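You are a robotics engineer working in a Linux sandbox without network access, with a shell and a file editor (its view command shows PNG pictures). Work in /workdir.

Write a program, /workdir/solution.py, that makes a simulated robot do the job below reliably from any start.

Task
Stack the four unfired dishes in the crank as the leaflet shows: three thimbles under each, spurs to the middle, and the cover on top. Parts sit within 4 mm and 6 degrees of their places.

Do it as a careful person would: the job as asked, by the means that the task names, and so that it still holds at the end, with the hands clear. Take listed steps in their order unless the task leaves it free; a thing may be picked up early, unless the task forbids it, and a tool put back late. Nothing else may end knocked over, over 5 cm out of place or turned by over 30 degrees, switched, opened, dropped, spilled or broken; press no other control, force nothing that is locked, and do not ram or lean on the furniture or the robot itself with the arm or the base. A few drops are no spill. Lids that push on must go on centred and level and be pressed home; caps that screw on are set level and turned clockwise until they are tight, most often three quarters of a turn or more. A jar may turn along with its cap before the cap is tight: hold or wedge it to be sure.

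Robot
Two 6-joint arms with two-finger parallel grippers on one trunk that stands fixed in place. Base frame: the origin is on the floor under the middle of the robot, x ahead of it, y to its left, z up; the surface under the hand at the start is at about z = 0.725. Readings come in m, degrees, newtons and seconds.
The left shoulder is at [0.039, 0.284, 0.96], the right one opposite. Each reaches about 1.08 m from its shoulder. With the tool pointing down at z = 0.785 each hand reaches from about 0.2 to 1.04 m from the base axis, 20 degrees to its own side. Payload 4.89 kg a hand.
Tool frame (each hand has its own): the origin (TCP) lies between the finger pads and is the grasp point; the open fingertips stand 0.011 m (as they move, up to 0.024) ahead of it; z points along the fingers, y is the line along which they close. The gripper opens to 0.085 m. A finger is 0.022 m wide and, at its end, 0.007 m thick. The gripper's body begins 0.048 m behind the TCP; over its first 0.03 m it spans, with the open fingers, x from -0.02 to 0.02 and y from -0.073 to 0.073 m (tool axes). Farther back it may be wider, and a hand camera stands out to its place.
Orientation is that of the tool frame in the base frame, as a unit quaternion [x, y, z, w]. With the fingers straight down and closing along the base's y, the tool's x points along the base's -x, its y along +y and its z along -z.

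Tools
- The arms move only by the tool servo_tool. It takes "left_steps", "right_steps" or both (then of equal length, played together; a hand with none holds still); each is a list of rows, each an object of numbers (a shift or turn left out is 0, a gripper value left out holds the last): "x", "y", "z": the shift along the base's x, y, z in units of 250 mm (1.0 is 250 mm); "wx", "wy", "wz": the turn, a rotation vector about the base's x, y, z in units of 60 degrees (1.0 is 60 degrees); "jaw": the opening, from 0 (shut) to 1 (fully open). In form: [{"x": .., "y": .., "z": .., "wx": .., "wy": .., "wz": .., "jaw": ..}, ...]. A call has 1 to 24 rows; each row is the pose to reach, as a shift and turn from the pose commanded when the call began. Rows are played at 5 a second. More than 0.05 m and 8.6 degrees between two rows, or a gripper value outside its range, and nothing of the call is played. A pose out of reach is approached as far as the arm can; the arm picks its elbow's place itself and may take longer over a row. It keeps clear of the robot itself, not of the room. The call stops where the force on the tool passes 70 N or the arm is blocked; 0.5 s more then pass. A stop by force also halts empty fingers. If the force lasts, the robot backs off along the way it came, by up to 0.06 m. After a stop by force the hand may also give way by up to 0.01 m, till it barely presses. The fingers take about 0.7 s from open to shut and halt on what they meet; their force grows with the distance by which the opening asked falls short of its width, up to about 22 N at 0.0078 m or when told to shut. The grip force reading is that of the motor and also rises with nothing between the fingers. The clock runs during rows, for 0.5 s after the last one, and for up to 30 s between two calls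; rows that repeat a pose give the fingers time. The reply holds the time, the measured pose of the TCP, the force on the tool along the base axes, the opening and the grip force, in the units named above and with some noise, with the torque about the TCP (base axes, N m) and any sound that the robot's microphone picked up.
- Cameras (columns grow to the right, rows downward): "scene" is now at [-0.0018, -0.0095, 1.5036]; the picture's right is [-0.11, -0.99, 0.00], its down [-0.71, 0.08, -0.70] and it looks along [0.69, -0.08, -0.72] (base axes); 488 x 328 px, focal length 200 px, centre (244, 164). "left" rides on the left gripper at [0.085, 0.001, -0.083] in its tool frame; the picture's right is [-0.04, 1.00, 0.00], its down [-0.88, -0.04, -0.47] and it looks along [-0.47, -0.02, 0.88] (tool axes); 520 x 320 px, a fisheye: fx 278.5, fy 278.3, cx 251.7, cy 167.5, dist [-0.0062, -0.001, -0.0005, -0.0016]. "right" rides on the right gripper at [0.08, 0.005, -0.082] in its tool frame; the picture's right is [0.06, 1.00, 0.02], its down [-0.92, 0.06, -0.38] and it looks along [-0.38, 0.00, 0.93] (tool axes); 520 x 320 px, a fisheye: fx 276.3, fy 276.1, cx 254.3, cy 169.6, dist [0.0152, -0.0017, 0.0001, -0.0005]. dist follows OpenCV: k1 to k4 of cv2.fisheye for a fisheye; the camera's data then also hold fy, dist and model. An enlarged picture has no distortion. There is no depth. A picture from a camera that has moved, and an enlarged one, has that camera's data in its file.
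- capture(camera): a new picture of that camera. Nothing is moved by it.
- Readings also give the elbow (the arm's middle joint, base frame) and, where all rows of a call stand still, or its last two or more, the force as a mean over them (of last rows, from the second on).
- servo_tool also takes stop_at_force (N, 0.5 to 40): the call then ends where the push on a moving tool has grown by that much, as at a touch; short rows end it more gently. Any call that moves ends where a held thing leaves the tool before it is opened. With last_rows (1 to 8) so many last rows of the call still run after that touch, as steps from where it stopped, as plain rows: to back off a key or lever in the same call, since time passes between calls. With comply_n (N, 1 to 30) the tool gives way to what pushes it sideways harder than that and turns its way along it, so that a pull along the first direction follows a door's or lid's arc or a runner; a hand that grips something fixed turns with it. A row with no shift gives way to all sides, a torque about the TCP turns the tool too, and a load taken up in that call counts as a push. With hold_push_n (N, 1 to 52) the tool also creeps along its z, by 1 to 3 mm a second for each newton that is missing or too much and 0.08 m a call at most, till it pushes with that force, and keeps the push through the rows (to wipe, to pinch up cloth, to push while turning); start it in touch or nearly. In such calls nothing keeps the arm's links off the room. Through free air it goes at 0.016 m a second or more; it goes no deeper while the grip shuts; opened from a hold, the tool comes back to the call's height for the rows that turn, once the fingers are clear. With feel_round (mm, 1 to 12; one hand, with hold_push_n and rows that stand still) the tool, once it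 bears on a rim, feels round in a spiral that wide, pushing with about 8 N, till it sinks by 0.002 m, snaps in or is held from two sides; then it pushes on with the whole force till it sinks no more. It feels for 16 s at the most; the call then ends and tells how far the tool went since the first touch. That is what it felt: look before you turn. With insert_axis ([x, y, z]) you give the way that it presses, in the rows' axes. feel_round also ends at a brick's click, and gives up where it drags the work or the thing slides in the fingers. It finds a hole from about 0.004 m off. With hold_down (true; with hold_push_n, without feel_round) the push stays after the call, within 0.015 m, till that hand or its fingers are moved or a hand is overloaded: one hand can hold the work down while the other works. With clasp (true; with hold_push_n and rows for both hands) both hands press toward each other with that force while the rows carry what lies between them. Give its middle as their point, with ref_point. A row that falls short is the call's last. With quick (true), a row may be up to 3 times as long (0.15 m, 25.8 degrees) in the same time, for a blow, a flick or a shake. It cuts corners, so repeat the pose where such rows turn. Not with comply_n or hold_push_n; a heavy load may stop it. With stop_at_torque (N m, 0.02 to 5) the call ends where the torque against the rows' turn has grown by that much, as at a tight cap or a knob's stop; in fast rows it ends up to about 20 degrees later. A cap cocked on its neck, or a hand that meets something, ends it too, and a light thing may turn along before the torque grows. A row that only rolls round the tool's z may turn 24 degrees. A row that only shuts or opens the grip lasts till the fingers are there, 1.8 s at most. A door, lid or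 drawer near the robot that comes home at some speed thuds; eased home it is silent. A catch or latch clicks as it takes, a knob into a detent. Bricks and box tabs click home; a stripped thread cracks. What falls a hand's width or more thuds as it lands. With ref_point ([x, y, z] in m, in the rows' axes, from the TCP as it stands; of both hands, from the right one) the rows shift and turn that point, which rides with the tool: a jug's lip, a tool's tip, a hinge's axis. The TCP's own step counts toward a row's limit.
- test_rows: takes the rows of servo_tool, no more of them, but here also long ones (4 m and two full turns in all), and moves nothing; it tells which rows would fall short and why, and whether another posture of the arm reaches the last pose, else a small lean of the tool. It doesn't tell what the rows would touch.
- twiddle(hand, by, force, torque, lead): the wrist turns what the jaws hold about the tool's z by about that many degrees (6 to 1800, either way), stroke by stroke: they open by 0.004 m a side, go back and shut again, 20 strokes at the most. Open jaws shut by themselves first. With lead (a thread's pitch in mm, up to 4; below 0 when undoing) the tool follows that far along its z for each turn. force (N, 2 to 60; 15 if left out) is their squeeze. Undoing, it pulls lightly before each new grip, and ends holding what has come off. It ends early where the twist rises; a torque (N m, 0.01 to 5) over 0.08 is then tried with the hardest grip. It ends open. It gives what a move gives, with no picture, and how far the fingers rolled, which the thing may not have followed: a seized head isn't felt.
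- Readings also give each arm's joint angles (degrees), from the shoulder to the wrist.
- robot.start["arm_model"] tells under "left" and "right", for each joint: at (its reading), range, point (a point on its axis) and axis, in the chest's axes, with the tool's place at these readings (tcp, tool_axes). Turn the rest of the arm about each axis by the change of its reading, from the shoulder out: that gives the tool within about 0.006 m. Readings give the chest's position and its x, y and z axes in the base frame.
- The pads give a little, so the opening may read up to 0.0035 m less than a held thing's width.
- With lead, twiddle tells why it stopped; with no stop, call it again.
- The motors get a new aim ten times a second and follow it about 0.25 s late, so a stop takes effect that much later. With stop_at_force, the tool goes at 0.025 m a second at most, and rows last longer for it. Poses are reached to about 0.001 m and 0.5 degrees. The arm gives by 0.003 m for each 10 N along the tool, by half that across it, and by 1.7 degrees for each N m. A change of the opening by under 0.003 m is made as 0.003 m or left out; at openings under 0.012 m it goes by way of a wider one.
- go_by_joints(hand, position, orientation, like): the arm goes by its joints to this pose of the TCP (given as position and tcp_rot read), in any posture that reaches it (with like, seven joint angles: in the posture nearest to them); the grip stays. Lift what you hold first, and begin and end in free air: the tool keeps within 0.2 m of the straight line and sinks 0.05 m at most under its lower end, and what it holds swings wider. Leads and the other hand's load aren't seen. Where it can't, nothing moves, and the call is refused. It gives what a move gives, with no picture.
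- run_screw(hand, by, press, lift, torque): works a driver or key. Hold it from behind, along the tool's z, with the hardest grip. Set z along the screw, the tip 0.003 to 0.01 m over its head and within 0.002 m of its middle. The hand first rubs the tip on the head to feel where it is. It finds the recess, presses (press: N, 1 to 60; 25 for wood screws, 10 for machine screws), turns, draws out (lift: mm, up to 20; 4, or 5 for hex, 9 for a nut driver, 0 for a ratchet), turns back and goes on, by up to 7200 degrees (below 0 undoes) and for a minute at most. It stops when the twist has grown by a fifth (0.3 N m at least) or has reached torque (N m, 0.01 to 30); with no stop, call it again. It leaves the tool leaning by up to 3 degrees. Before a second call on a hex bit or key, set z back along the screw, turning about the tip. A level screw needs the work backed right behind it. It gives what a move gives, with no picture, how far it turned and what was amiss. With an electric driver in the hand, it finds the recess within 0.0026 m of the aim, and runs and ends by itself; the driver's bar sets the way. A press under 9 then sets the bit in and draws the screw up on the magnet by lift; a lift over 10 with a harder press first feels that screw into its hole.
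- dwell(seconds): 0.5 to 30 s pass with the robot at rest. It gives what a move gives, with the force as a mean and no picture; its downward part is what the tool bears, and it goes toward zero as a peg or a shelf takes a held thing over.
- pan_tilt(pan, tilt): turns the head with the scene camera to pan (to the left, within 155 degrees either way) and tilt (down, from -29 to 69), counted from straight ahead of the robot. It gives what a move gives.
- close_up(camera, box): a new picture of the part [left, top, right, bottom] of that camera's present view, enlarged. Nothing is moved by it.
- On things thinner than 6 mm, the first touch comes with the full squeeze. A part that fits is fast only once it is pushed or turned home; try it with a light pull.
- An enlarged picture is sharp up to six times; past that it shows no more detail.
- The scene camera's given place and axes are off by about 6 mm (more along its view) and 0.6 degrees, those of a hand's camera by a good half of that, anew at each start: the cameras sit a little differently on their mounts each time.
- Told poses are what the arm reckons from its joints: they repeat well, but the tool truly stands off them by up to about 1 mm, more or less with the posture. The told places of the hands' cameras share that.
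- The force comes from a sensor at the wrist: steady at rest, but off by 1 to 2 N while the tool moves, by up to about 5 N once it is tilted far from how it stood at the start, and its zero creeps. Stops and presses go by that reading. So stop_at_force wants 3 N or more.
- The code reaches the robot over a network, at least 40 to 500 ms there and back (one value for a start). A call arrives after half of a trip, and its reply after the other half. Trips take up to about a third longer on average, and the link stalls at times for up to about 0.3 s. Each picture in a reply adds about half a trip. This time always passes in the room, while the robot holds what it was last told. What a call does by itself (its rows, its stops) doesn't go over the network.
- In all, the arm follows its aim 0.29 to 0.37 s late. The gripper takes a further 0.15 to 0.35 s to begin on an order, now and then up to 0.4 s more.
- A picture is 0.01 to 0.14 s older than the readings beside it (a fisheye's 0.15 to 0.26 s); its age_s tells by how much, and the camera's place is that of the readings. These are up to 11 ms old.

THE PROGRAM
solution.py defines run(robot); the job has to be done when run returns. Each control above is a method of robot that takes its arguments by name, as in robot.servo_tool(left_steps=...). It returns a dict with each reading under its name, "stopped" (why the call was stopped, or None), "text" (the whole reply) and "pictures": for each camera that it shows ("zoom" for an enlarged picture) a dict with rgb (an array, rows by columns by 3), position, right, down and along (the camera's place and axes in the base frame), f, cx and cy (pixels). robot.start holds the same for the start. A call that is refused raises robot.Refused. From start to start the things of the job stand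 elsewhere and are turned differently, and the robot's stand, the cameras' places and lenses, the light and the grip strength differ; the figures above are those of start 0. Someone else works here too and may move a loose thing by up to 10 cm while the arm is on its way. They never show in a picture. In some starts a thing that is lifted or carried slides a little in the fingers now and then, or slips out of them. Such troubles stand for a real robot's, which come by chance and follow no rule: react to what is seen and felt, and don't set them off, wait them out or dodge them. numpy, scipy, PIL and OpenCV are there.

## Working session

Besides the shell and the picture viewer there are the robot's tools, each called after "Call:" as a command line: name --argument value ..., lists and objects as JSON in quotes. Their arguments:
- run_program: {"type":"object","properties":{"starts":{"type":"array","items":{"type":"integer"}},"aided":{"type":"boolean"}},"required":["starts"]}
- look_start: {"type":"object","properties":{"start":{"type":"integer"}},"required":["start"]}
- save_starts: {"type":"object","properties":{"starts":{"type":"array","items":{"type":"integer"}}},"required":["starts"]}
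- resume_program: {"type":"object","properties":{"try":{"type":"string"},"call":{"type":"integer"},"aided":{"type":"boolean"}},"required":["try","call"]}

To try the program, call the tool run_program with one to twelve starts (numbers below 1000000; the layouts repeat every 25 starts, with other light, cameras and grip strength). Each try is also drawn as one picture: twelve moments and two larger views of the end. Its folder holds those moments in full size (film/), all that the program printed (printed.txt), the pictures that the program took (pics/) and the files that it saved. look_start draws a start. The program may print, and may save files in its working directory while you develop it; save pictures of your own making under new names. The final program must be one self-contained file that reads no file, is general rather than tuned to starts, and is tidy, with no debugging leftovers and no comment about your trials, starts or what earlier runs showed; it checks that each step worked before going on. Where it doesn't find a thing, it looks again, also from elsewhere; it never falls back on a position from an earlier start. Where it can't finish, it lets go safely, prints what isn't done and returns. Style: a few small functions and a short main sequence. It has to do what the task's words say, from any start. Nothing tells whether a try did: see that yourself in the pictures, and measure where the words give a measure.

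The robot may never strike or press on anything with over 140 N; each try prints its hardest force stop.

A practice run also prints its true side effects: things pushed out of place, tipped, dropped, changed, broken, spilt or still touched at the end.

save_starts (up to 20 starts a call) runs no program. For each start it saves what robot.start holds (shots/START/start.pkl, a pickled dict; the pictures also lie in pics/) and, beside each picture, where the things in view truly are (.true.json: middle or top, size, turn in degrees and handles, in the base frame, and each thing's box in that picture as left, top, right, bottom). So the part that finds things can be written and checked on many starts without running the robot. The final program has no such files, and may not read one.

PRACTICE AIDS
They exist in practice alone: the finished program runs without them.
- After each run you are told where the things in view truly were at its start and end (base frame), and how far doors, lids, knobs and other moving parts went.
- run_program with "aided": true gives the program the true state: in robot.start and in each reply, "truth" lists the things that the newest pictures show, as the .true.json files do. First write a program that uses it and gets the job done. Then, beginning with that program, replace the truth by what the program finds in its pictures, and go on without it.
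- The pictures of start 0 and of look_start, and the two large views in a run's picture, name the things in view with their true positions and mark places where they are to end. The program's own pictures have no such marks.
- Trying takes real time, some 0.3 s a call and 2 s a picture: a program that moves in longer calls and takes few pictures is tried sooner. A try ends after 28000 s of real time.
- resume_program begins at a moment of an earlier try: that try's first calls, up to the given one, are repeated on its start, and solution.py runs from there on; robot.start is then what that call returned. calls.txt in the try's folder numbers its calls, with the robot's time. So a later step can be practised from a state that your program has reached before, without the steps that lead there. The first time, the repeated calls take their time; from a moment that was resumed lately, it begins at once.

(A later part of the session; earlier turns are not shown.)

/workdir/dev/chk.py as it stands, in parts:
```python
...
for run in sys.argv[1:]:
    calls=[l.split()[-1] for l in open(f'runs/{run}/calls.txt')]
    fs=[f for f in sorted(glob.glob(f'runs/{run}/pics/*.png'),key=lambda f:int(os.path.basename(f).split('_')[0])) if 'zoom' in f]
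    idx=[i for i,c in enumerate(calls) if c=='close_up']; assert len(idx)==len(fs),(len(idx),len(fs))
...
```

View /workdir/runs/035_start18/film.png

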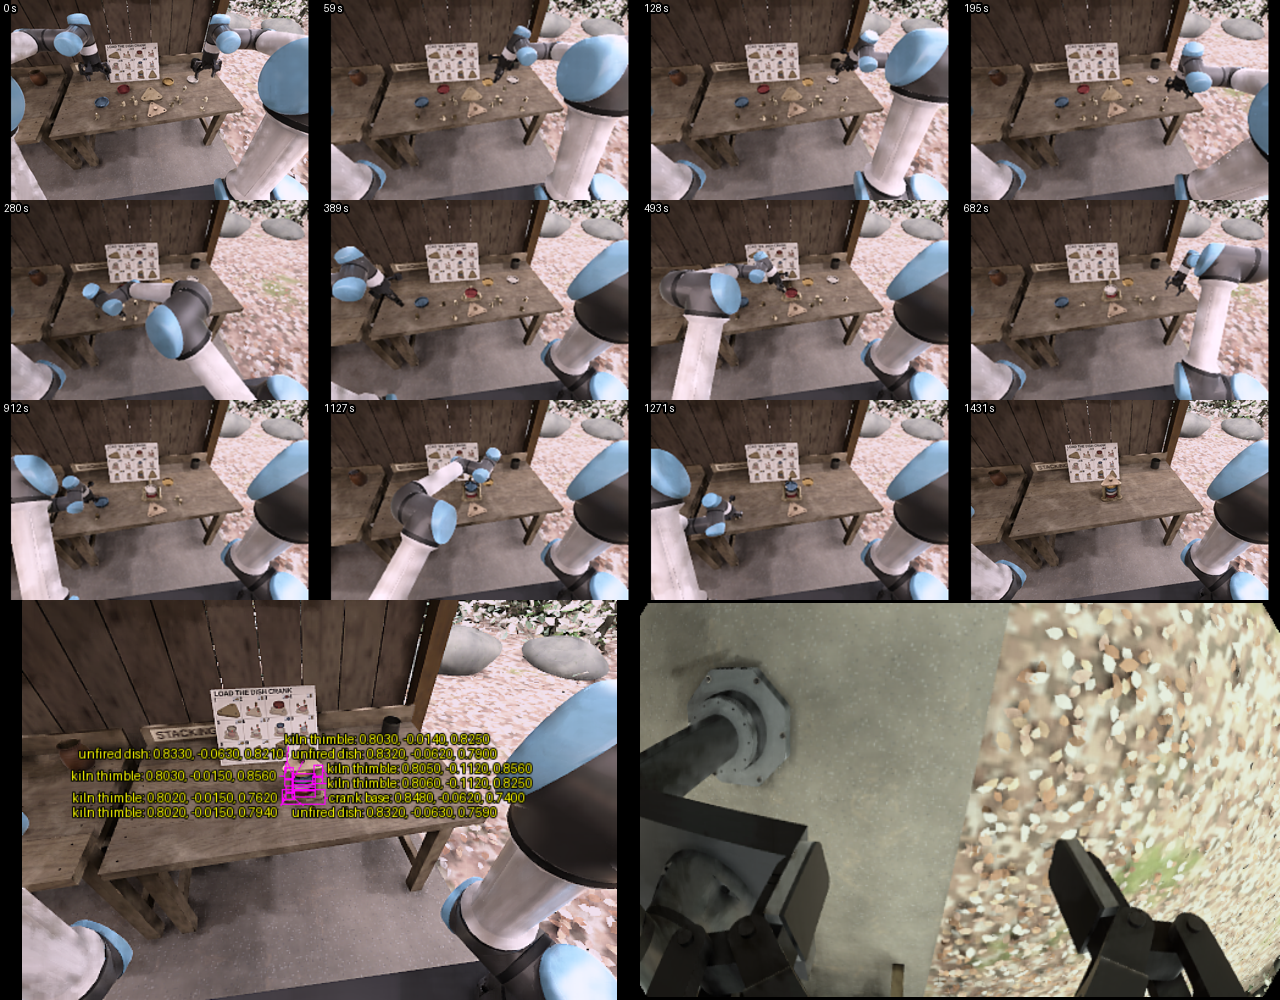

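```bash
cd /workdir && python3 - <<'E'
for s in (13,16,18,24):
    L=[l.split() for l in open(f'runs/035_start{s}/calls.txt')]
    print(s, ''.join({'close_up':'z','servo_tool':'.','capture':'C'}.get(l[-1],'?') for l in L))
    print([ (l[0],l[1]) for l in L if l[-1]=='capture'])
E
```

```text
13 zz...Czzzzzzzzzzzzzzz...z.z.z..CzzzzCzzzzzzzzzzzzzzz..z.z.z....zz...z....z...z.z....zz...z....z.....z.z......zz...z....zzzz.z.z....zzzz...z.....zzzz.......z.z....zz...z....z...z.z...........z..Czzzzzzzzzzzzzzz..z.z....zz...z....z.z.z....zz...z..zz...z....zzzz....z.z....zzzz...z.....zzzz...z.z....zz...z....z.z.z.....zz...z....z....z.z....zz...z....zzzz.z.z....zzzz...z.....zzzz.z.z....zz...z....z..z.z....zz...z....z....z.z.....zz...z....zzzz.z.z....zzzz...z.....zzzz....z.z....zzzz...z....z....
[('6', '14.1'), ('32', '72.8'), ('37', '77.5'), ('194', '482.9')]
16 zz...Czzzzzzzzzzzz...z.z.z..CzzzzCzzzzzzzzzzzz...z.z....zz...z....z....z...z....zz...z....z.......z........z..Czzzzzzzzzzzz..z.z....zz...z....zzzz....z.z....zzzz...z.....zzzz.z.z....zz...z....z..z.z....zz...z....z....z.z....zz...z....zzzz.z.z....zzzz...z.....zzzz....z.z....zz...z....z.z.z....zz...z....z...z.z....zz...z....zzzz..z.z....zzzz...z.....zzzz......z.z.....zz...z....z....z.z.....zz...z....z.....z.z.....zz...z....zzzz.....z..z....zzzz...z.....zzzz....z.z.........z..Czzzzzzzzzzzz..z.z....zzzz...z....z....
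[('6', '14.3'), ('29', '73.0'), ('34', '77.6'), ('111', '328.5'), ('479', '1182.3')]
18 zz...Czzzzzzzzzzzzzzz...z.z.z..CzzzzzzCzzzzzzzzzzzzzzz..z...z.z....zz...z....z....z.z.....zz...z....z....z.z....zz...z....zzzz......z.z....zzzz...z.....zzzz.....z.z.....zz...z....z....z.z....zz...z....z.z.z....zz...z....zzzz....z.z....zzzz...z.....zzzz.z.z.....zz...z....z..z.......z..Czzzzzzzzzzzzzzz...z.z.....zz...z....z.z....z....zz...z....zzzz.z.z....zzzz...z.....zzzz.....z.z.....zz...z....z..z.z.....zz...z....z......z.z....zz...z..zz...z..zz...z..zz...z...........Czzzzzzzzzzzzzzz...z.z.....zz...z....zzzz......z.z....zzzz...z.....zzzz.z.z....zzzz...z....z....
[('6', '15.2'), ('32', '79.8'), ('39', '86.4'), ('286', '736.1'), ('473', '1204.2')]
24 zz...Czzzzzzzzzzzz...z.z.z..CzzzzCzzzzzzzzzzzz..z....z..z.....z..........z.z....zz...z....z...z..z....zz...z....z...z.z....zz...z..zz...z....zzzz......z.z....zzzz...z.....zzzz....z.z....zz...z....z...z.z....zz...z....z...z.z.........z..Czzzzzzzzzzzz..z.z...........z.z....zz...z....zzzz.z.z....zzzz...z.....zzzz...z.z....zz...z....z....z.z....zz...z....z.......z.z.....zz...z....zzzz.z.z....zzzz...z.....zzzz...z.z....zz...z....z......z.z.......zz...z....z.z.z....zz...z....zzzz......z.z....zzzz...z.....zzzz.z.z....zzzz...z....z....
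[('6', '14.4'), ('29', '72.9'), ('34', '77.5'), ('237', '618.9')]
```

```bash
cd /workdir && cat > dev/zs.py <<'E'
"""zs.py RUN:FROM:TO ... : enlarged pictures between these calls -> v/d.png"""
import sys,glob,os,numpy as np,cv2
from PIL import Image
tiles=[]
for a in sys.argv[1:]:
    run,lo,hi=a.split(':')
    L=[l.split() for l in open(f'runs/{run}/calls.txt')]
    fs=[f for f in sorted(glob.glob(f'runs/{run}/pics/*.png'),key=lambda f:int(os.path.basename(f).split('_')[0])) if 'zoom' in f]
    idx=[int(l[0]) for l in L if l[-1]=='close_up']
    for i,f in zip(idx,fs):
        if int(lo)<=i<=int(hi):
            t=cv2.resize(np.array(Image.open(f).convert('RGB')),(250,250)); cv2.putText(t,f'{run[-2:]}:{i}',(4,18),0,0.6,(255,255,0),2); tiles.append(t)
while len(tiles)%5: tiles.append(tiles[0]*0)
Image.fromarray(np.vstack([np.hstack(tiles[i:i+5]) for i in range(0,len(tiles),5)])).save('v/d.png')
E
python3 dev/zs.py 035_start18:425:472 035_start13:176:193 035_start16:462:478 035_start24:220:236
```

```text
(no output)
```

View /workdir/v/d.png

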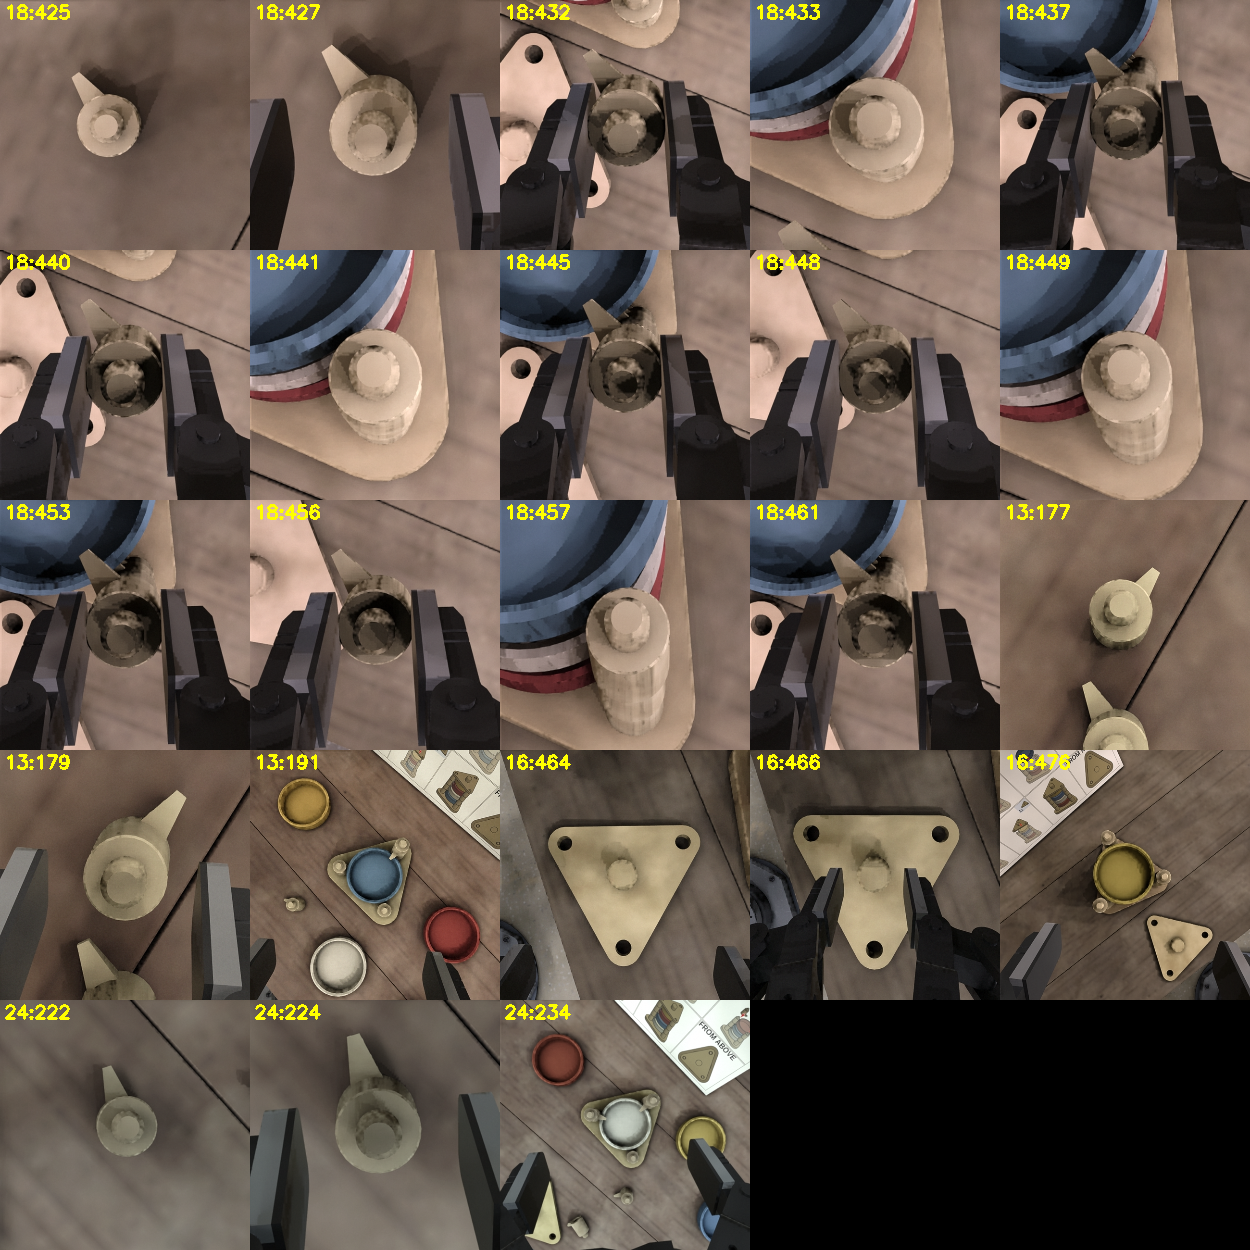

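Call:
run_program --starts '[200,201,202,203,204,205,206,207,208,209,210,211]'

```text
start 200: the program ran to its end; ended at 1154 s after 487 calls; force stops 0; side effects: none; picture: runs/036_start200/film.png
truly, at the start (base frame, m): crank base middle [0.885, -0.045, 0.736], turned -98.0 degrees; kiln thimble middle [0.743, 0.292, 0.745], turned 29.0 degrees; kiln thimble middle [0.647, -0.206, 0.745], turned 61.0 degrees; kiln thimble middle [0.659, 0.307, 0.745], turned 138.0 degrees; unfired dish middle [0.857, -0.267, 0.735], turned 152.0 degrees; kiln thimble middle [0.741, -0.379, 0.745], turned -63.0 degrees; kiln thimble middle [0.682, 0.214, 0.745], turned 69.0 degrees; kiln thimble middle [0.746, -0.323, 0.745], turned -176.0 degrees; unfired dish middle [0.775, 0.13, 0.735], turned -131.0 degrees; kiln thimble middle [0.65, 0.134, 0.745], turned 22.0 degrees; kiln thimble middle [0.704, -0.43, 0.745], turned 176.0 degrees; kiln thimble middle [0.629, 0.071, 0.745], turned 67.0 degrees; unfired dish middle [0.985, 0.311, 0.735], turned 25.0 degrees; kiln thimble middle [0.65, -0.332, 0.745], turned -163.0 degrees; kiln thimble middle [0.869, 0.125, 0.745], turned -120.0 degrees; kiln thimble middle [0.768, -0.236, 0.745], turned 126.0 degrees
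truly, at the end (base frame, m): crank base middle [0.885, -0.045, 0.736], turned -98.0 degrees; kiln thimble middle [0.85, 0.007, 0.758], turned -68.0 degrees; kiln thimble middle [0.922, -0.051, 0.788], turned 172.0 degrees; kiln thimble middle [0.922, -0.05, 0.817], turned 172.0 degrees; unfired dish middle [0.871, -0.043, 0.754], turned 158.0 degrees; kiln thimble middle [0.85, 0.006, 0.817], turned -68.0 degrees; kiln thimble middle [0.837, -0.086, 0.788], turned 51.0 degrees; kiln thimble middle [0.923, -0.05, 0.847], turned 172.0 degrees; unfired dish middle [0.87, -0.044, 0.784], turned -138.0 degrees; kiln thimble middle [0.85, 0.006, 0.788], turned -68.0 degrees; kiln thimble middle [0.838, -0.086, 0.847], turned 52.0 degrees; kiln thimble middle [0.837, -0.086, 0.758], turned 52.0 degrees; unfired dish middle [0.87, -0.043, 0.814], turned 3.0 degrees; kiln thimble middle [0.85, 0.006, 0.847], turned -68.0 degrees; kiln thimble middle [0.923, -0.05, 0.758], turned 172.0 degrees; kiln thimble middle [0.838, -0.086, 0.817], turned 51.0 degrees
the thimble is not where it was; looking again

start 201: the program ran to its end; ended at 1678 s after 563 calls; force stops 0; side effects: none; picture: runs/036_start201/film.png
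truly, at the start (base frame, m): crank base middle [0.827, 0.168, 0.73], turned 77.0 degrees; kiln thimble middle [0.735, 0.367, 0.739], turned -87.0 degrees; kiln thimble middle [0.617, -0.163, 0.739], turned 119.0 degrees; kiln thimble middle [0.638, 0.46, 0.739], turned 123.0 degrees; unfired dish middle [0.937, 0.495, 0.729], turned 55.0 degrees; kiln thimble middle [0.651, 0.024, 0.739], turned 59.0 degrees; kiln thimble middle [0.798, 0.489, 0.739], turned -37.0 degrees; kiln thimble middle [1.015, -0.137, 0.739], turned -9.0 degrees; unfired dish middle [0.619, 0.215, 0.729], turned 37.0 degrees; kiln thimble middle [0.659, 0.607, 0.739], turned 97.0 degrees; kiln thimble middle [0.655, -0.101, 0.739], turned -85.0 degrees; kiln thimble middle [0.73, 0.47, 0.739], turned 40.0 degrees; unfired dish middle [0.858, 0.333, 0.729], turned 28.0 degrees; kiln thimble middle [0.796, -0.071, 0.739], turned -154.0 degrees; kiln thimble middle [0.746, 0.57, 0.739], turned 8.0 degrees; kiln thimble middle [0.687, -0.221, 0.739], turned -44.0 degrees
truly, at the end (base frame, m): crank base middle [0.827, 0.168, 0.73], turned 77.0 degrees; kiln thimble middle [0.881, 0.204, 0.783], turned -133.0 degrees; kiln thimble middle [0.79, 0.177, 0.844], turned -13.0 degrees; kiln thimble middle [0.858, 0.112, 0.752], turned 107.0 degrees; unfired dish middle [0.843, 0.163, 0.749], turned 28.0 degrees; kiln thimble middle [0.858, 0.112, 0.783], turned 108.0 degrees; kiln thimble middle [0.881, 0.203, 0.813], turned -133.0 degrees; kiln thimble middle [0.79, 0.177, 0.813], turned -14.0 degrees; unfired dish middle [0.842, 0.164, 0.779], turned 35.0 degrees; kiln thimble middle [0.857, 0.112, 0.813], turned 107.0 degrees; kiln thimble middle [0.88, 0.203, 0.844], turned -133.0 degrees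; kiln thimble middle [0.789, 0.177, 0.783], turned -13.0 degrees; unfired dish middle [0.842, 0.163, 0.81], turned 15.0 degrees; kiln thimble middle [0.88, 0.204, 0.752], turned -133.0 degrees; kiln thimble middle [0.789, 0.177, 0.752], turned -14.0 degrees; kiln thimble middle [0.858, 0.112, 0.844], turned 108.0 degrees
the left hand did not get there: stopped in row 7 (left hand): the held thing left the tool; the commanded pose is now the measured one; looking again
the left hand did not get there: stopped in row 11 (left hand): the held thing left the tool; the commanded pose is now the measured one; looking again

start 202: the program ran to its end; ended at 1477 s after 572 calls; force stops 0; side effects: none; picture: runs/036_start202/film.png
truly, at the start (base frame, m): crank base middle [0.844, 0.058, 0.731], turned -15.0 degrees; kiln thimble middle [0.633, 0.201, 0.74], turned 9.0 degrees; kiln thimble middle [0.657, 0.133, 0.74], turned 107.0 degrees; kiln thimble middle [0.627, 0.471, 0.74], turned -81.0 degrees; unfired dish middle [0.834, 0.26, 0.73], turned 82.0 degrees; kiln thimble middle [0.709, -0.277, 0.74], turned -148.0 degrees; kiln thimble middle [0.581, 0.319, 0.74], turned -53.0 degrees; kiln thimble middle [0.644, -0.218, 0.74], turned 70.0 degrees; unfired dish middle [1.022, -0.353, 0.73], turned -136.0 degrees; kiln thimble middle [0.794, 0.381, 0.74], turned 162.0 degrees; kiln thimble middle [0.621, -0.104, 0.74], turned -58.0 degrees; kiln thimble middle [0.732, 0.164, 0.74], turned -103.0 degrees; unfired dish middle [0.861, -0.134, 0.73], turned -11.0 degrees; kiln thimble middle [0.773, -0.186, 0.74], turned 115.0 degrees; kiln thimble middle [0.754, 0.329, 0.74], turned 178.0 degrees; kiln thimble middle [0.802, -0.072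, 0.74], turned -130.0 degrees
truly, at the end (base frame, m): crank base middle [0.844, 0.058, 0.731], turned -15.0 degrees; kiln thimble middle [0.787, 0.028, 0.754], turned 15.0 degrees; kiln thimble middle [0.88, 0.003, 0.846], turned 135.0 degrees; kiln thimble middle [0.854, 0.096, 0.784], turned -104.0 degrees; unfired dish middle [0.841, 0.042, 0.75], turned 66.0 degrees; kiln thimble middle [0.787, 0.028, 0.846], turned 16.0 degrees; kiln thimble middle [0.854, 0.096, 0.815], turned -105.0 degrees; kiln thimble middle [0.787, 0.028, 0.815], turned 16.0 degrees; unfired dish middle [0.84, 0.043, 0.781], turned -94.0 degrees; kiln thimble middle [0.881, 0.004, 0.815], turned 135.0 degrees; kiln thimble middle [0.787, 0.028, 0.784], turned 16.0 degrees; kiln thimble middle [0.854, 0.096, 0.754], turned -105.0 degrees; unfired dish middle [0.841, 0.042, 0.812], turned -28.0 degrees; kiln thimble middle [0.88, 0.003, 0.754], turned 136.0 degrees; kiln thimble middle [0.881, 0.004, 0.784], turned 135.0 degrees; kiln thimble middle [0.854, 0.095, 0.846], turned -105.0 degrees
the right hand did not get there: stopped in row 4 (right hand): the held thing left the tool; the commanded pose is now the measured one; looking again
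the right hand did not get there: stopped in row 7 (right hand): the held thing left the tool; the commanded pose is now the measured one; looking again
the left hand did not get there: stopped in row 5 (left hand): the held thing left the tool; the commanded pose is now the measured one; looking again

start 203: the program ran to its end; ended at 1437 s after 538 calls; force stops 0; side effects: none; picture: runs/036_start203/film.png
truly, at the start (base frame, m): crank base middle [0.789, 0.112, 0.732], turned -75.0 degrees; kiln thimble middle [0.928, 0.118, 0.741], turned -163.0 degrees; kiln thimble middle [0.688, -0.132, 0.741], turned -122.0 degrees; kiln thimble middle [0.731, 0.259, 0.741], turned -56.0 degrees; unfired dish middle [0.866, 0.303, 0.731], turned 168.0 degrees; kiln thimble middle [0.797, -0.183, 0.741], turned 75.0 degrees; kiln thimble middle [0.541, 0.283, 0.741], turned 135.0 degrees; kiln thimble middle [0.858, -0.025, 0.741], turned 2.0 degrees; unfired dish middle [0.611, 0.184, 0.731], turned 23.0 degrees; kiln thimble middle [0.713, 0.354, 0.741], turned 47.0 degrees; kiln thimble middle [0.93, -0.306, 0.741], turned 9.0 degrees; kiln thimble middle [0.793, 0.474, 0.741], turned 97.0 degrees; unfired dish middle [0.916, -0.157, 0.731], turned 93.0 degrees; kiln thimble middle [0.645, 0.015, 0.741], turned 63.0 degrees; kiln thimble middle [0.623, 0.382, 0.741], turned 121.0 degrees; kiln thimble middle [0.749, -0.072, 0.741], turned 94.0 degrees
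truly, at the end (base frame, m): crank base middle [0.789, 0.112, 0.732], turned -75.0 degrees; kiln thimble middle [0.829, 0.123, 0.755], turned -165.0 degrees; kiln thimble middle [0.829, 0.123, 0.817], turned -165.0 degrees; kiln thimble middle [0.735, 0.148, 0.817], turned -44.0 degrees; unfired dish middle [0.774, 0.107, 0.751], turned 157.0 degrees; kiln thimble middle [0.759, 0.054, 0.755], turned 75.0 degrees; kiln thimble middle [0.759, 0.055, 0.848], turned 74.0 degrees; kiln thimble middle [0.759, 0.054, 0.786], turned 75.0 degrees; unfired dish middle [0.773, 0.108, 0.782], turned 22.0 degrees; kiln thimble middle [0.829, 0.123, 0.848], turned -165.0 degrees; kiln thimble middle [0.735, 0.148, 0.786], turned -45.0 degrees; unfired dish middle [0.774, 0.108, 0.814], turned 113.0 degrees; kiln thimble middle [0.759, 0.054, 0.817], turned 76.0 degrees; kiln thimble middle [0.735, 0.148, 0.848], turned -45.0 degrees; kiln thimble middle [0.829, 0.123, 0.786], turned -165.0 degrees; unfired dish middle [0.774, 0.109, 0.845], turned 115.0 degrees
the thimble is not where it was; looking again
the right hand did not get there: stopped in row 7 (right hand): the held thing left the tool; the commanded pose is now the measured one; looking again

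start 204: the program ran to its end; ended at 1084 s after 473 calls; force stops 0; side effects: none; picture: runs/036_start204/film.png
truly, at the start (base frame, m): crank base middle [0.879, 0.122, 0.734], turned 89.0 degrees; kiln thimble middle [0.638, 0.295, 0.743], turned 68.0 degrees; kiln thimble middle [0.808, -0.196, 0.743], turned 2.0 degrees; kiln thimble middle [0.631, 0.223, 0.743], turned 128.0 degrees; unfired dish middle [0.829, 0.569, 0.733], turned 19.0 degrees; kiln thimble middle [0.713, -0.193, 0.743], turned 75.0 degrees; kiln thimble middle [0.612, 0.409, 0.743], turned -11.0 degrees; kiln thimble middle [0.664, -0.02, 0.743], turned 61.0 degrees; unfired dish middle [0.954, -0.024, 0.733], turned 44.0 degrees; kiln thimble middle [0.587, 0.309, 0.743], turned -90.0 degrees; kiln thimble middle [0.92, -0.295, 0.743], turned 64.0 degrees; kiln thimble middle [0.763, 0.432, 0.743], turned 19.0 degrees; unfired dish middle [0.86, 0.292, 0.733], turned -79.0 degrees; kiln thimble middle [0.799, -0.332, 0.743], turned 49.0 degrees; kiln thimble middle [0.739, 0.269, 0.743], turned -70.0 degrees; kiln thimble middle [0.734, -0.049, 0.743], turned -91.0 degrees
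truly, at the end (base frame, m): crank base middle [0.879, 0.122, 0.734], turned 89.0 degrees; kiln thimble middle [0.923, 0.171, 0.851], turned -121.0 degrees; kiln thimble middle [0.838, 0.123, 0.757], turned -1.0 degrees; kiln thimble middle [0.838, 0.122, 0.851], turned -1.0 degrees; unfired dish middle [0.894, 0.122, 0.754], turned -12.0 degrees; kiln thimble middle [0.922, 0.072, 0.757], turned 119.0 degrees; kiln thimble middle [0.838, 0.123, 0.82], turned -1.0 degrees; kiln thimble middle [0.922, 0.073, 0.82], turned 119.0 degrees; unfired dish middle [0.894, 0.122, 0.785], turned 58.0 degrees; kiln thimble middle [0.924, 0.171, 0.788], turned -121.0 degrees; kiln thimble middle [0.922, 0.072, 0.789], turned 119.0 degrees; kiln thimble middle [0.838, 0.122, 0.788], turned -1.0 degrees; unfired dish middle [0.895, 0.122, 0.816], turned -93.0 degrees; kiln thimble middle [0.922, 0.073, 0.851], turned 119.0 degrees; kiln thimble middle [0.924, 0.17, 0.757], turned -121.0 degrees; kiln thimble middle [0.923, 0.171, 0.82], turned -121.0 degrees

start 205: the program ran to its end; ended at 1183 s after 460 calls; force stops 0; side effects: none; picture: runs/036_start205/film.png
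truly, at the start (base frame, m): crank base middle [0.817, 0.135, 0.732], turned -82.0 degrees; kiln thimble middle [0.709, 0.305, 0.741], turned 166.0 degrees; kiln thimble middle [0.611, 0.287, 0.741], turned 17.0 degrees; kiln thimble middle [0.744, 0.337, 0.741], turned -169.0 degrees; unfired dish middle [0.862, -0.019, 0.731], turned -65.0 degrees; kiln thimble middle [0.811, -0.273, 0.741], turned -50.0 degrees; kiln thimble middle [0.77, 0.243, 0.741], turned 168.0 degrees; kiln thimble middle [0.62, -0.106, 0.741], turned -61.0 degrees; unfired dish middle [0.689, 0.515, 0.731], turned 143.0 degrees; kiln thimble middle [0.728, 0.377, 0.741], turned -29.0 degrees; kiln thimble middle [0.94, 0.103, 0.741], turned 43.0 degrees; kiln thimble middle [0.621, -0.006, 0.741], turned -80.0 degrees; unfired dish middle [0.835, -0.17, 0.731], turned 141.0 degrees; kiln thimble middle [0.695, -0.011, 0.741], turned -90.0 degrees; kiln thimble middle [0.644, 0.398, 0.741], turned -138.0 degrees; kiln thimble middle [0.713, -0.258, 0.741], turned 40.0 degrees
truly, at the end (base frame, m): crank base middle [0.817, 0.135, 0.732], turned -82.0 degrees; kiln thimble middle [0.781, 0.08, 0.85], turned 68.0 degrees; kiln thimble middle [0.781, 0.079, 0.818], turned 68.0 degrees; kiln thimble middle [0.858, 0.142, 0.85], turned -172.0 degrees; unfired dish middle [0.803, 0.132, 0.751], turned -63.0 degrees; kiln thimble middle [0.858, 0.142, 0.755], turned -171.0 degrees; kiln thimble middle [0.78, 0.08, 0.755], turned 68.0 degrees; kiln thimble middle [0.765, 0.178, 0.85], turned -52.0 degrees; unfired dish middle [0.801, 0.133, 0.783], turned 106.0 degrees; kiln thimble middle [0.766, 0.178, 0.818], turned -52.0 degrees; kiln thimble middle [0.766, 0.178, 0.755], turned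 -51.0 degrees; kiln thimble middle [0.766, 0.178, 0.787], turned -51.0 degrees; unfired dish middle [0.801, 0.133, 0.815], turned 164.0 degrees; kiln thimble middle [0.858, 0.142, 0.818], turned -172.0 degrees; kiln thimble middle [0.858, 0.142, 0.787], turned -172.0 degrees; kiln thimble middle [0.781, 0.08, 0.787], turned 69.0 degrees

start 206: the program ran to its end; ended at 1071 s after 450 calls; force stops 0; side effects: none; picture: runs/036_start206/film.png
truly, at the start (base frame, m): crank base middle [0.818, -0.163, 0.727], turned -5.0 degrees; kiln thimble middle [0.579, -0.073, 0.736], turned -70.0 degrees; kiln thimble middle [0.671, -0.471, 0.736], turned 160.0 degrees; kiln thimble middle [0.676, -0.097, 0.736], turned -43.0 degrees; unfired dish middle [0.764, -0.372, 0.726], turned 55.0 degrees; kiln thimble middle [0.874, -0.597, 0.736], turned 36.0 degrees; kiln thimble middle [0.811, 0.09, 0.736], turned -165.0 degrees; kiln thimble middle [0.657, -0.398, 0.736], turned 141.0 degrees; unfired dish middle [0.705, 0.079, 0.726], turned -95.0 degrees; kiln thimble middle [0.671, 0.214, 0.736], turned -38.0 degrees; kiln thimble middle [0.577, -0.552, 0.736], turned -95.0 degrees; kiln thimble middle [0.942, 0.029, 0.736], turned -120.0 degrees; unfired dish middle [0.842, 0.241, 0.726], turned 83.0 degrees; kiln thimble middle [0.91, -0.536, 0.736], turned -119.0 degrees; kiln thimble middle [0.772, -0.003, 0.736], turned -136.0 degrees; kiln thimble middle [0.631, -0.513, 0.736], turned -170.0 degrees
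truly, at the end (base frame, m): crank base middle [0.818, -0.163, 0.727], turned -5.0 degrees; kiln thimble middle [0.821, -0.123, 0.781], turned -96.0 degrees; kiln thimble middle [0.862, -0.21, 0.843], turned 145.0 degrees; kiln thimble middle [0.766, -0.203, 0.812], turned 24.0 degrees; unfired dish middle [0.816, -0.178, 0.746], turned 63.0 degrees; kiln thimble middle [0.766, -0.202, 0.75], turned 25.0 degrees; kiln thimble middle [0.862, -0.21, 0.75], turned 144.0 degrees; kiln thimble middle [0.862, -0.21, 0.812], turned 145.0 degrees; unfired dish middle [0.816, -0.179, 0.777], turned -108.0 degrees; kiln thimble middle [0.766, -0.203, 0.781], turned 24.0 degrees; kiln thimble middle [0.821, -0.123, 0.843], turned -96.0 degrees; kiln thimble middle [0.862, -0.21, 0.781], turned 145.0 degrees; unfired dish middle [0.816, -0.179, 0.808], turned 61.0 degrees; kiln thimble middle [0.822, -0.123, 0.75], turned -96.0 degrees; kiln thimble middle [0.766, -0.203, 0.843], turned 24.0 degrees; kiln thimble middle [0.821, -0.124, 0.812], turned -95.0 degrees

start 207: the program ran to its end; ended at 1074 s after 456 calls; force stops 0; side effects: none; picture: runs/036_start207/film.png
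truly, at the start (base frame, m): crank base middle [0.9, -0.037, 0.744], turned -35.0 degrees; kiln thimble middle [0.99, 0.274, 0.752], turned -164.0 degrees; kiln thimble middle [0.742, -0.254, 0.752], turned -37.0 degrees; kiln thimble middle [0.871, 0.32, 0.752], turned 38.0 degrees; unfired dish middle [0.661, 0.279, 0.742], turned 127.0 degrees; kiln thimble middle [0.746, -0.405, 0.752], turned -113.0 degrees; kiln thimble middle [0.796, 0.158, 0.752], turned 12.0 degrees; kiln thimble middle [0.807, -0.385, 0.752], turned -22.0 degrees; unfired dish middle [0.683, -0.025, 0.742], turned -16.0 degrees; kiln thimble middle [0.761, 0.111, 0.752], turned 54.0 degrees; kiln thimble middle [0.797, -0.33, 0.752], turned -94.0 degrees; kiln thimble middle [0.709, 0.085, 0.752], turned -96.0 degrees; unfired dish middle [1.016, -0.22, 0.742], turned -180.0 degrees; kiln thimble middle [0.712, -0.201, 0.752], turned -139.0 degrees; kiln thimble middle [0.796, 0.261, 0.752], turned 48.0 degrees; kiln thimble middle [0.789, -0.455, 0.752], turned 157.0 degrees
truly, at the end (base frame, m): crank base middle [0.9, -0.037, 0.744], turned -35.0 degrees; kiln thimble middle [0.922, -0.005, 0.766], turned -124.0 degrees; kiln thimble middle [0.915, -0.099, 0.827], turned 116.0 degrees; kiln thimble middle [0.837, -0.045, 0.766], turned -5.0 degrees; unfired dish middle [0.891, -0.05, 0.762], turned 107.0 degrees; kiln thimble middle [0.922, -0.004, 0.796], turned -125.0 degrees; kiln thimble middle [0.837, -0.045, 0.827], turned -5.0 degrees; kiln thimble middle [0.922, -0.005, 0.827], turned -125.0 degrees; unfired dish middle [0.891, -0.049, 0.793], turned -24.0 degrees; kiln thimble middle [0.837, -0.045, 0.857], turned -4.0 degrees; kiln thimble middle [0.916, -0.099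, 0.796], turned 115.0 degrees; kiln thimble middle [0.915, -0.098, 0.857], turned 116.0 degrees; unfired dish middle [0.891, -0.049, 0.823], turned -170.0 degrees; kiln thimble middle [0.922, -0.004, 0.857], turned -125.0 degrees; kiln thimble middle [0.837, -0.045, 0.796], turned -5.0 degrees; kiln thimble middle [0.916, -0.099, 0.766], turned 115.0 degrees

start 208: the program ran to its end; ended at 1288 s after 556 calls; force stops 0; side effects: none; picture: runs/036_start208/film.png
truly, at the start (base frame, m): crank base middle [0.817, 0.11, 0.728], turned 78.0 degrees; kiln thimble middle [0.652, 0.3, 0.736], turned -92.0 degrees; kiln thimble middle [0.82, -0.03, 0.736], turned -149.0 degrees; kiln thimble middle [0.614, 0.185, 0.736], turned -179.0 degrees; unfired dish middle [0.864, -0.3, 0.726], turned -91.0 degrees; kiln thimble middle [0.736, -0.136, 0.736], turned 96.0 degrees; kiln thimble middle [0.584, 0.239, 0.736], turned -36.0 degrees; kiln thimble middle [0.697, -0.222, 0.736], turned 107.0 degrees; unfired dish middle [0.967, -0.148, 0.726], turned 31.0 degrees; kiln thimble middle [0.657, 0.201, 0.736], turned 130.0 degrees; kiln thimble middle [0.889, -0.072, 0.736], turned -168.0 degrees; kiln thimble middle [0.924, 0.404, 0.736], turned 98.0 degrees; unfired dish middle [0.831, 0.421, 0.726], turned -152.0 degrees; kiln thimble middle [0.832, -0.091, 0.736], turned -122.0 degrees; kiln thimble middle [0.717, 0.225, 0.736], turned 20.0 degrees; kiln thimble middle [0.778, -0.12, 0.736], turned -56.0 degrees
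truly, at the end (base frame, m): crank base middle [0.818, 0.11, 0.728], turned 78.0 degrees; kiln thimble middle [0.868, 0.146, 0.808], turned -132.0 degrees; kiln thimble middle [0.868, 0.146, 0.749], turned -131.0 degrees; kiln thimble middle [0.849, 0.057, 0.837], turned 108.0 degrees; unfired dish middle [0.833, 0.107, 0.746], turned -58.0 degrees; kiln thimble middle [0.849, 0.057, 0.808], turned 108.0 degrees; kiln thimble middle [0.781, 0.118, 0.808], turned -12.0 degrees; kiln thimble middle [0.849, 0.057, 0.778], turned 108.0 degrees; unfired dish middle [0.832, 0.107, 0.775], turned 46.0 degrees; kiln thimble middle [0.868, 0.145, 0.837], turned -132.0 degrees; kiln thimble middle [0.867, 0.146, 0.778], turned -132.0 degrees; kiln thimble middle [0.781, 0.118, 0.749], turned -12.0 degrees; unfired dish middle [0.832, 0.107, 0.804], turned -167.0 degrees; kiln thimble middle [0.849, 0.056, 0.749], turned 108.0 degrees; kiln thimble middle [0.781, 0.118, 0.778], turned -11.0 degrees; kiln thimble middle [0.781, 0.118, 0.837], turned -12.0 degrees
the thimble is not where it was; looking again

start 209: the program ran to its end; ended at 1155 s after 474 calls; force stops 0; side effects: none; picture: runs/036_start209/film.png
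truly, at the start (base frame, m): crank base middle [0.898, 0.047, 0.736], turned -174.0 degrees; kiln thimble middle [0.871, 0.395, 0.745], turned -128.0 degrees; kiln thimble middle [0.706, -0.292, 0.745], turned -25.0 degrees; kiln thimble middle [0.675, 0.321, 0.745], turned 135.0 degrees; unfired dish middle [0.966, 0.384, 0.735], turned 105.0 degrees; kiln thimble middle [0.727, -0.138, 0.745], turned -37.0 degrees; kiln thimble middle [0.782, 0.247, 0.745], turned -170.0 degrees; kiln thimble middle [0.669, -0.367, 0.745], turned -12.0 degrees; unfired dish middle [0.884, -0.138, 0.735], turned -59.0 degrees; kiln thimble middle [0.729, 0.321, 0.745], turned 102.0 degrees; kiln thimble middle [1.0, -0.116, 0.745], turned 48.0 degrees; kiln thimble middle [0.708, 0.379, 0.745], turned -164.0 degrees; unfired dish middle [0.872, -0.352, 0.735], turned -105.0 degrees; kiln thimble middle [1.018, -0.281, 0.745], turned 78.0 degrees; kiln thimble middle [0.68, 0.257, 0.745], turned 27.0 degrees; kiln thimble middle [0.76, -0.226, 0.745], turned 136.0 degrees
truly, at the end (base frame, m): crank base middle [0.898, 0.047, 0.736], turned -174.0 degrees; kiln thimble middle [0.942, 0.095, 0.758], turned -144.0 degrees; kiln thimble middle [0.846, 0.084, 0.851], turned -24.0 degrees; kiln thimble middle [0.902, 0.007, 0.789], turned 96.0 degrees; unfired dish middle [0.896, 0.063, 0.755], turned 80.0 degrees; kiln thimble middle [0.846, 0.084, 0.789], turned -24.0 degrees; kiln thimble middle [0.902, 0.007, 0.851], turned 96.0 degrees; kiln thimble middle [0.846, 0.084, 0.82], turned -25.0 degrees; unfired dish middle [0.896, 0.062, 0.786], turned -50.0 degrees; kiln thimble middle [0.942, 0.094, 0.82], turned -144.0 degrees; kiln thimble middle [0.942, 0.094, 0.851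], turned -144.0 degrees; unfired dish middle [0.897, 0.062, 0.817], turned -82.0 degrees; kiln thimble middle [0.942, 0.095, 0.789], turned -144.0 degrees; kiln thimble middle [0.903, 0.007, 0.82], turned 96.0 degrees; unfired dish middle [0.898, 0.062, 0.847], turned 120.0 degrees; crank cover middle [0.883, 0.069, 0.876], turned 66.0 degrees

start 210: the program ran to its end; ended at 1361 s after 527 calls; force stops 0; side effects: none; picture: runs/036_start210/film.png
truly, at the start (base frame, m): crank base middle [0.871, -0.035, 0.736], turned 105.0 degrees; kiln thimble middle [0.811, 0.224, 0.745], turned -161.0 degrees; kiln thimble middle [0.632, -0.161, 0.745], turned 175.0 degrees; kiln thimble middle [0.723, 0.238, 0.745], turned 41.0 degrees; unfired dish middle [0.825, -0.193, 0.735], turned -143.0 degrees; kiln thimble middle [0.612, -0.207, 0.745], turned -122.0 degrees; kiln thimble middle [1.07, 0.223, 0.745], turned -106.0 degrees; kiln thimble middle [0.648, -0.35, 0.745], turned 142.0 degrees; unfired dish middle [0.985, 0.379, 0.735], turned 175.0 degrees; kiln thimble middle [0.707, 0.138, 0.745], turned -89.0 degrees; kiln thimble middle [0.713, -0.099, 0.745], turned 37.0 degrees; kiln thimble middle [0.79, 0.324, 0.745], turned -42.0 degrees; unfired dish middle [0.919, 0.16, 0.735], turned -45.0 degrees; kiln thimble middle [0.741, -0.245, 0.745], turned 70.0 degrees; kiln thimble middle [0.949, 0.271, 0.745], turned -108.0 degrees; kiln thimble middle [0.788, -0.391, 0.745], turned -10.0 degrees
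truly, at the end (base frame, m): crank base middle [0.871, -0.035, 0.736], turned 105.0 degrees; kiln thimble middle [0.833, -0.046, 0.788], turned 15.0 degrees; kiln thimble middle [0.832, -0.045, 0.849], turned 15.0 degrees; kiln thimble middle [0.833, -0.045, 0.758], turned 16.0 degrees; unfired dish middle [0.886, -0.031, 0.755], turned -126.0 degrees; kiln thimble middle [0.899, 0.022, 0.849], turned -105.0 degrees; kiln thimble middle [0.899, 0.022, 0.758], turned -105.0 degrees; kiln thimble middle [0.924, -0.069, 0.819], turned 135.0 degrees; unfired dish middle [0.884, -0.032, 0.785], turned 147.0 degrees; kiln thimble middle [0.899, 0.022, 0.788], turned -105.0 degrees; kiln thimble middle [0.833, -0.046, 0.819], turned 15.0 degrees; kiln thimble middle [0.898, 0.022, 0.819], turned -105.0 degrees; unfired dish middle [0.885, -0.031, 0.815], turned -57.0 degrees; kiln thimble middle [0.924, -0.069, 0.788], turned 135.0 degrees; kiln thimble middle [0.925, -0.069, 0.758], turned 135.0 degrees; kiln thimble middle [0.924, -0.069, 0.849], turned 136.0 degrees
the right hand did not get there: stopped in row 1 (right hand): the held thing left the tool; the commanded pose is now the measured one; looking again

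start 211: the program ran to its end; ended at 1425 s after 575 calls; force stops 0; side effects: none; picture: runs/036_start211/film.png
truly, at the start (base frame, m): crank base middle [0.843, -0.063, 0.743], turned 97.0 degrees; kiln thimble middle [0.718, 0.358, 0.751], turned 5.0 degrees; kiln thimble middle [0.708, -0.118, 0.751], turned 171.0 degrees; kiln thimble middle [0.649, 0.178, 0.751], turned -146.0 degrees; unfired dish middle [0.825, -0.225, 0.741], turned 66.0 degrees; kiln thimble middle [0.693, -0.349, 0.751], turned -177.0 degrees; kiln thimble middle [0.722, 0.077, 0.751], turned 156.0 degrees; kiln thimble middle [0.685, -0.259, 0.751], turned 98.0 degrees; unfired dish middle [0.664, -0.014, 0.741], turned 170.0 degrees; kiln thimble middle [0.869, 0.259, 0.751], turned 92.0 degrees; kiln thimble middle [0.696, -0.177, 0.751], turned 29.0 degrees; kiln thimble middle [0.932, 0.255, 0.751], turned -80.0 degrees; unfired dish middle [0.923, 0.355, 0.741], turned 166.0 degrees; kiln thimble middle [0.849, -0.336, 0.751], turned 167.0 degrees; kiln thimble middle [0.637, 0.231, 0.751], turned 84.0 degrees; kiln thimble middle [0.695, -0.445, 0.751], turned -93.0 degrees
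truly, at the end (base frame, m): crank base middle [0.843, -0.063, 0.743], turned 97.0 degrees; kiln thimble middle [0.805, -0.068, 0.795], turned 7.0 degrees; kiln thimble middle [0.891, -0.105, 0.855], turned 126.0 degrees; kiln thimble middle [0.805, -0.068, 0.855], turned 6.0 degrees; unfired dish middle [0.857, -0.061, 0.761], turned 72.0 degrees; kiln thimble middle [0.88, -0.012, 0.795], turned -112.0 degrees; kiln thimble middle [0.891, -0.105, 0.795], turned 127.0 degrees; kiln thimble middle [0.891, -0.105, 0.825], turned 127.0 degrees; unfired dish middle [0.859, -0.063, 0.791], turned 177.0 degrees; kiln thimble middle [0.805, -0.068, 0.764], turned 7.0 degrees; kiln thimble middle [0.805, -0.068, 0.825], turned 7.0 degrees; kiln thimble middle [0.88, -0.012, 0.764], turned -114.0 degrees; unfired dish middle [0.859, -0.061, 0.821], turned 146.0 degrees; kiln thimble middle [0.891, -0.104, 0.764], turned 127.0 degrees; kiln thimble middle [0.879, -0.013, 0.855], turned -113.0 degrees; kiln thimble middle [0.879, -0.013, 0.825], turned -112.0 degrees
the cover does not go home; looking again
```

```bash
cd /workdir && python3 dev/chk.py 036_start2{00,01,02,03,04,05,06,07,08,09,10,11} && python3 -c "
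from PIL import Image
im=Image.open('v/d.png'); im.resize((870,1800),Image.LANCZOS).save('v/d1.png')"
python3 - <<'E'
for s in (201,202,203,210,211):
    L=[l.split() for l in open(f'/workdir/runs/036_start{s}/calls.txt')]
    if s==211: print(s, ''.join({'close_up':'z','servo_tool':'.','capture':'C'}.get(l[-1],'?') for l in L))
    print(s,[ (l[0],l[1]) for l in L if l[-1]=='capture'])
E
```

```text
201 [('6', '17.0'), ('29', '85.4'), ('34', '92.7'), ('271', '797.0'), ('356', '1082.9')]
202 [('7', '16.4'), ('33', '75.7'), ('40', '81.6'), ('235', '580.0'), ('363', '923.8'), ('499', '1304.3')]
203 [('6', '14.3'), ('29', '70.9'), ('34', '76.1'), ('288', '781.6'), ('375', '1037.5')]
210 [('7', '16.0'), ('33', '73.1'), ('38', '78.1'), ('271', '699.6')]
211 zz...Czzzzzzzzzzzzzzz...z.z.z..CzzzzzzCzzzzzzzzzzzzzzz..z.z.....z.z.z.z.z....z.z...z..z....zz...z....z....z.z....zz...z....z...z.z....zz...z....zzzz......z.z....zzzz...z.....zzzz.z.z....zz...z....z...z.z....zz...z....z....z.z....zz...z....zzzz......z....z....zzzz...z.....zzzz....z.z....zz...z....z...z.z....zz...z....z...z.z....zz...z....zzzz....z.z....zzzz...z.....zzzz.....z..z....zz...z....z....z.z.....zz...z....z.z.z.....zz...z....zzzz.z.z....zzzz...z.....zzzz......z.z....zzzz...z...zzzz...z...zzzz...z...zzzz...z...........Czzzzzzzzzzzzzzz....z.z....zzzz...z....z....
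211 [('6', '14.7'), ('32', '72.0'), ('39', '77.8'), ('532', '1341.5')]
```

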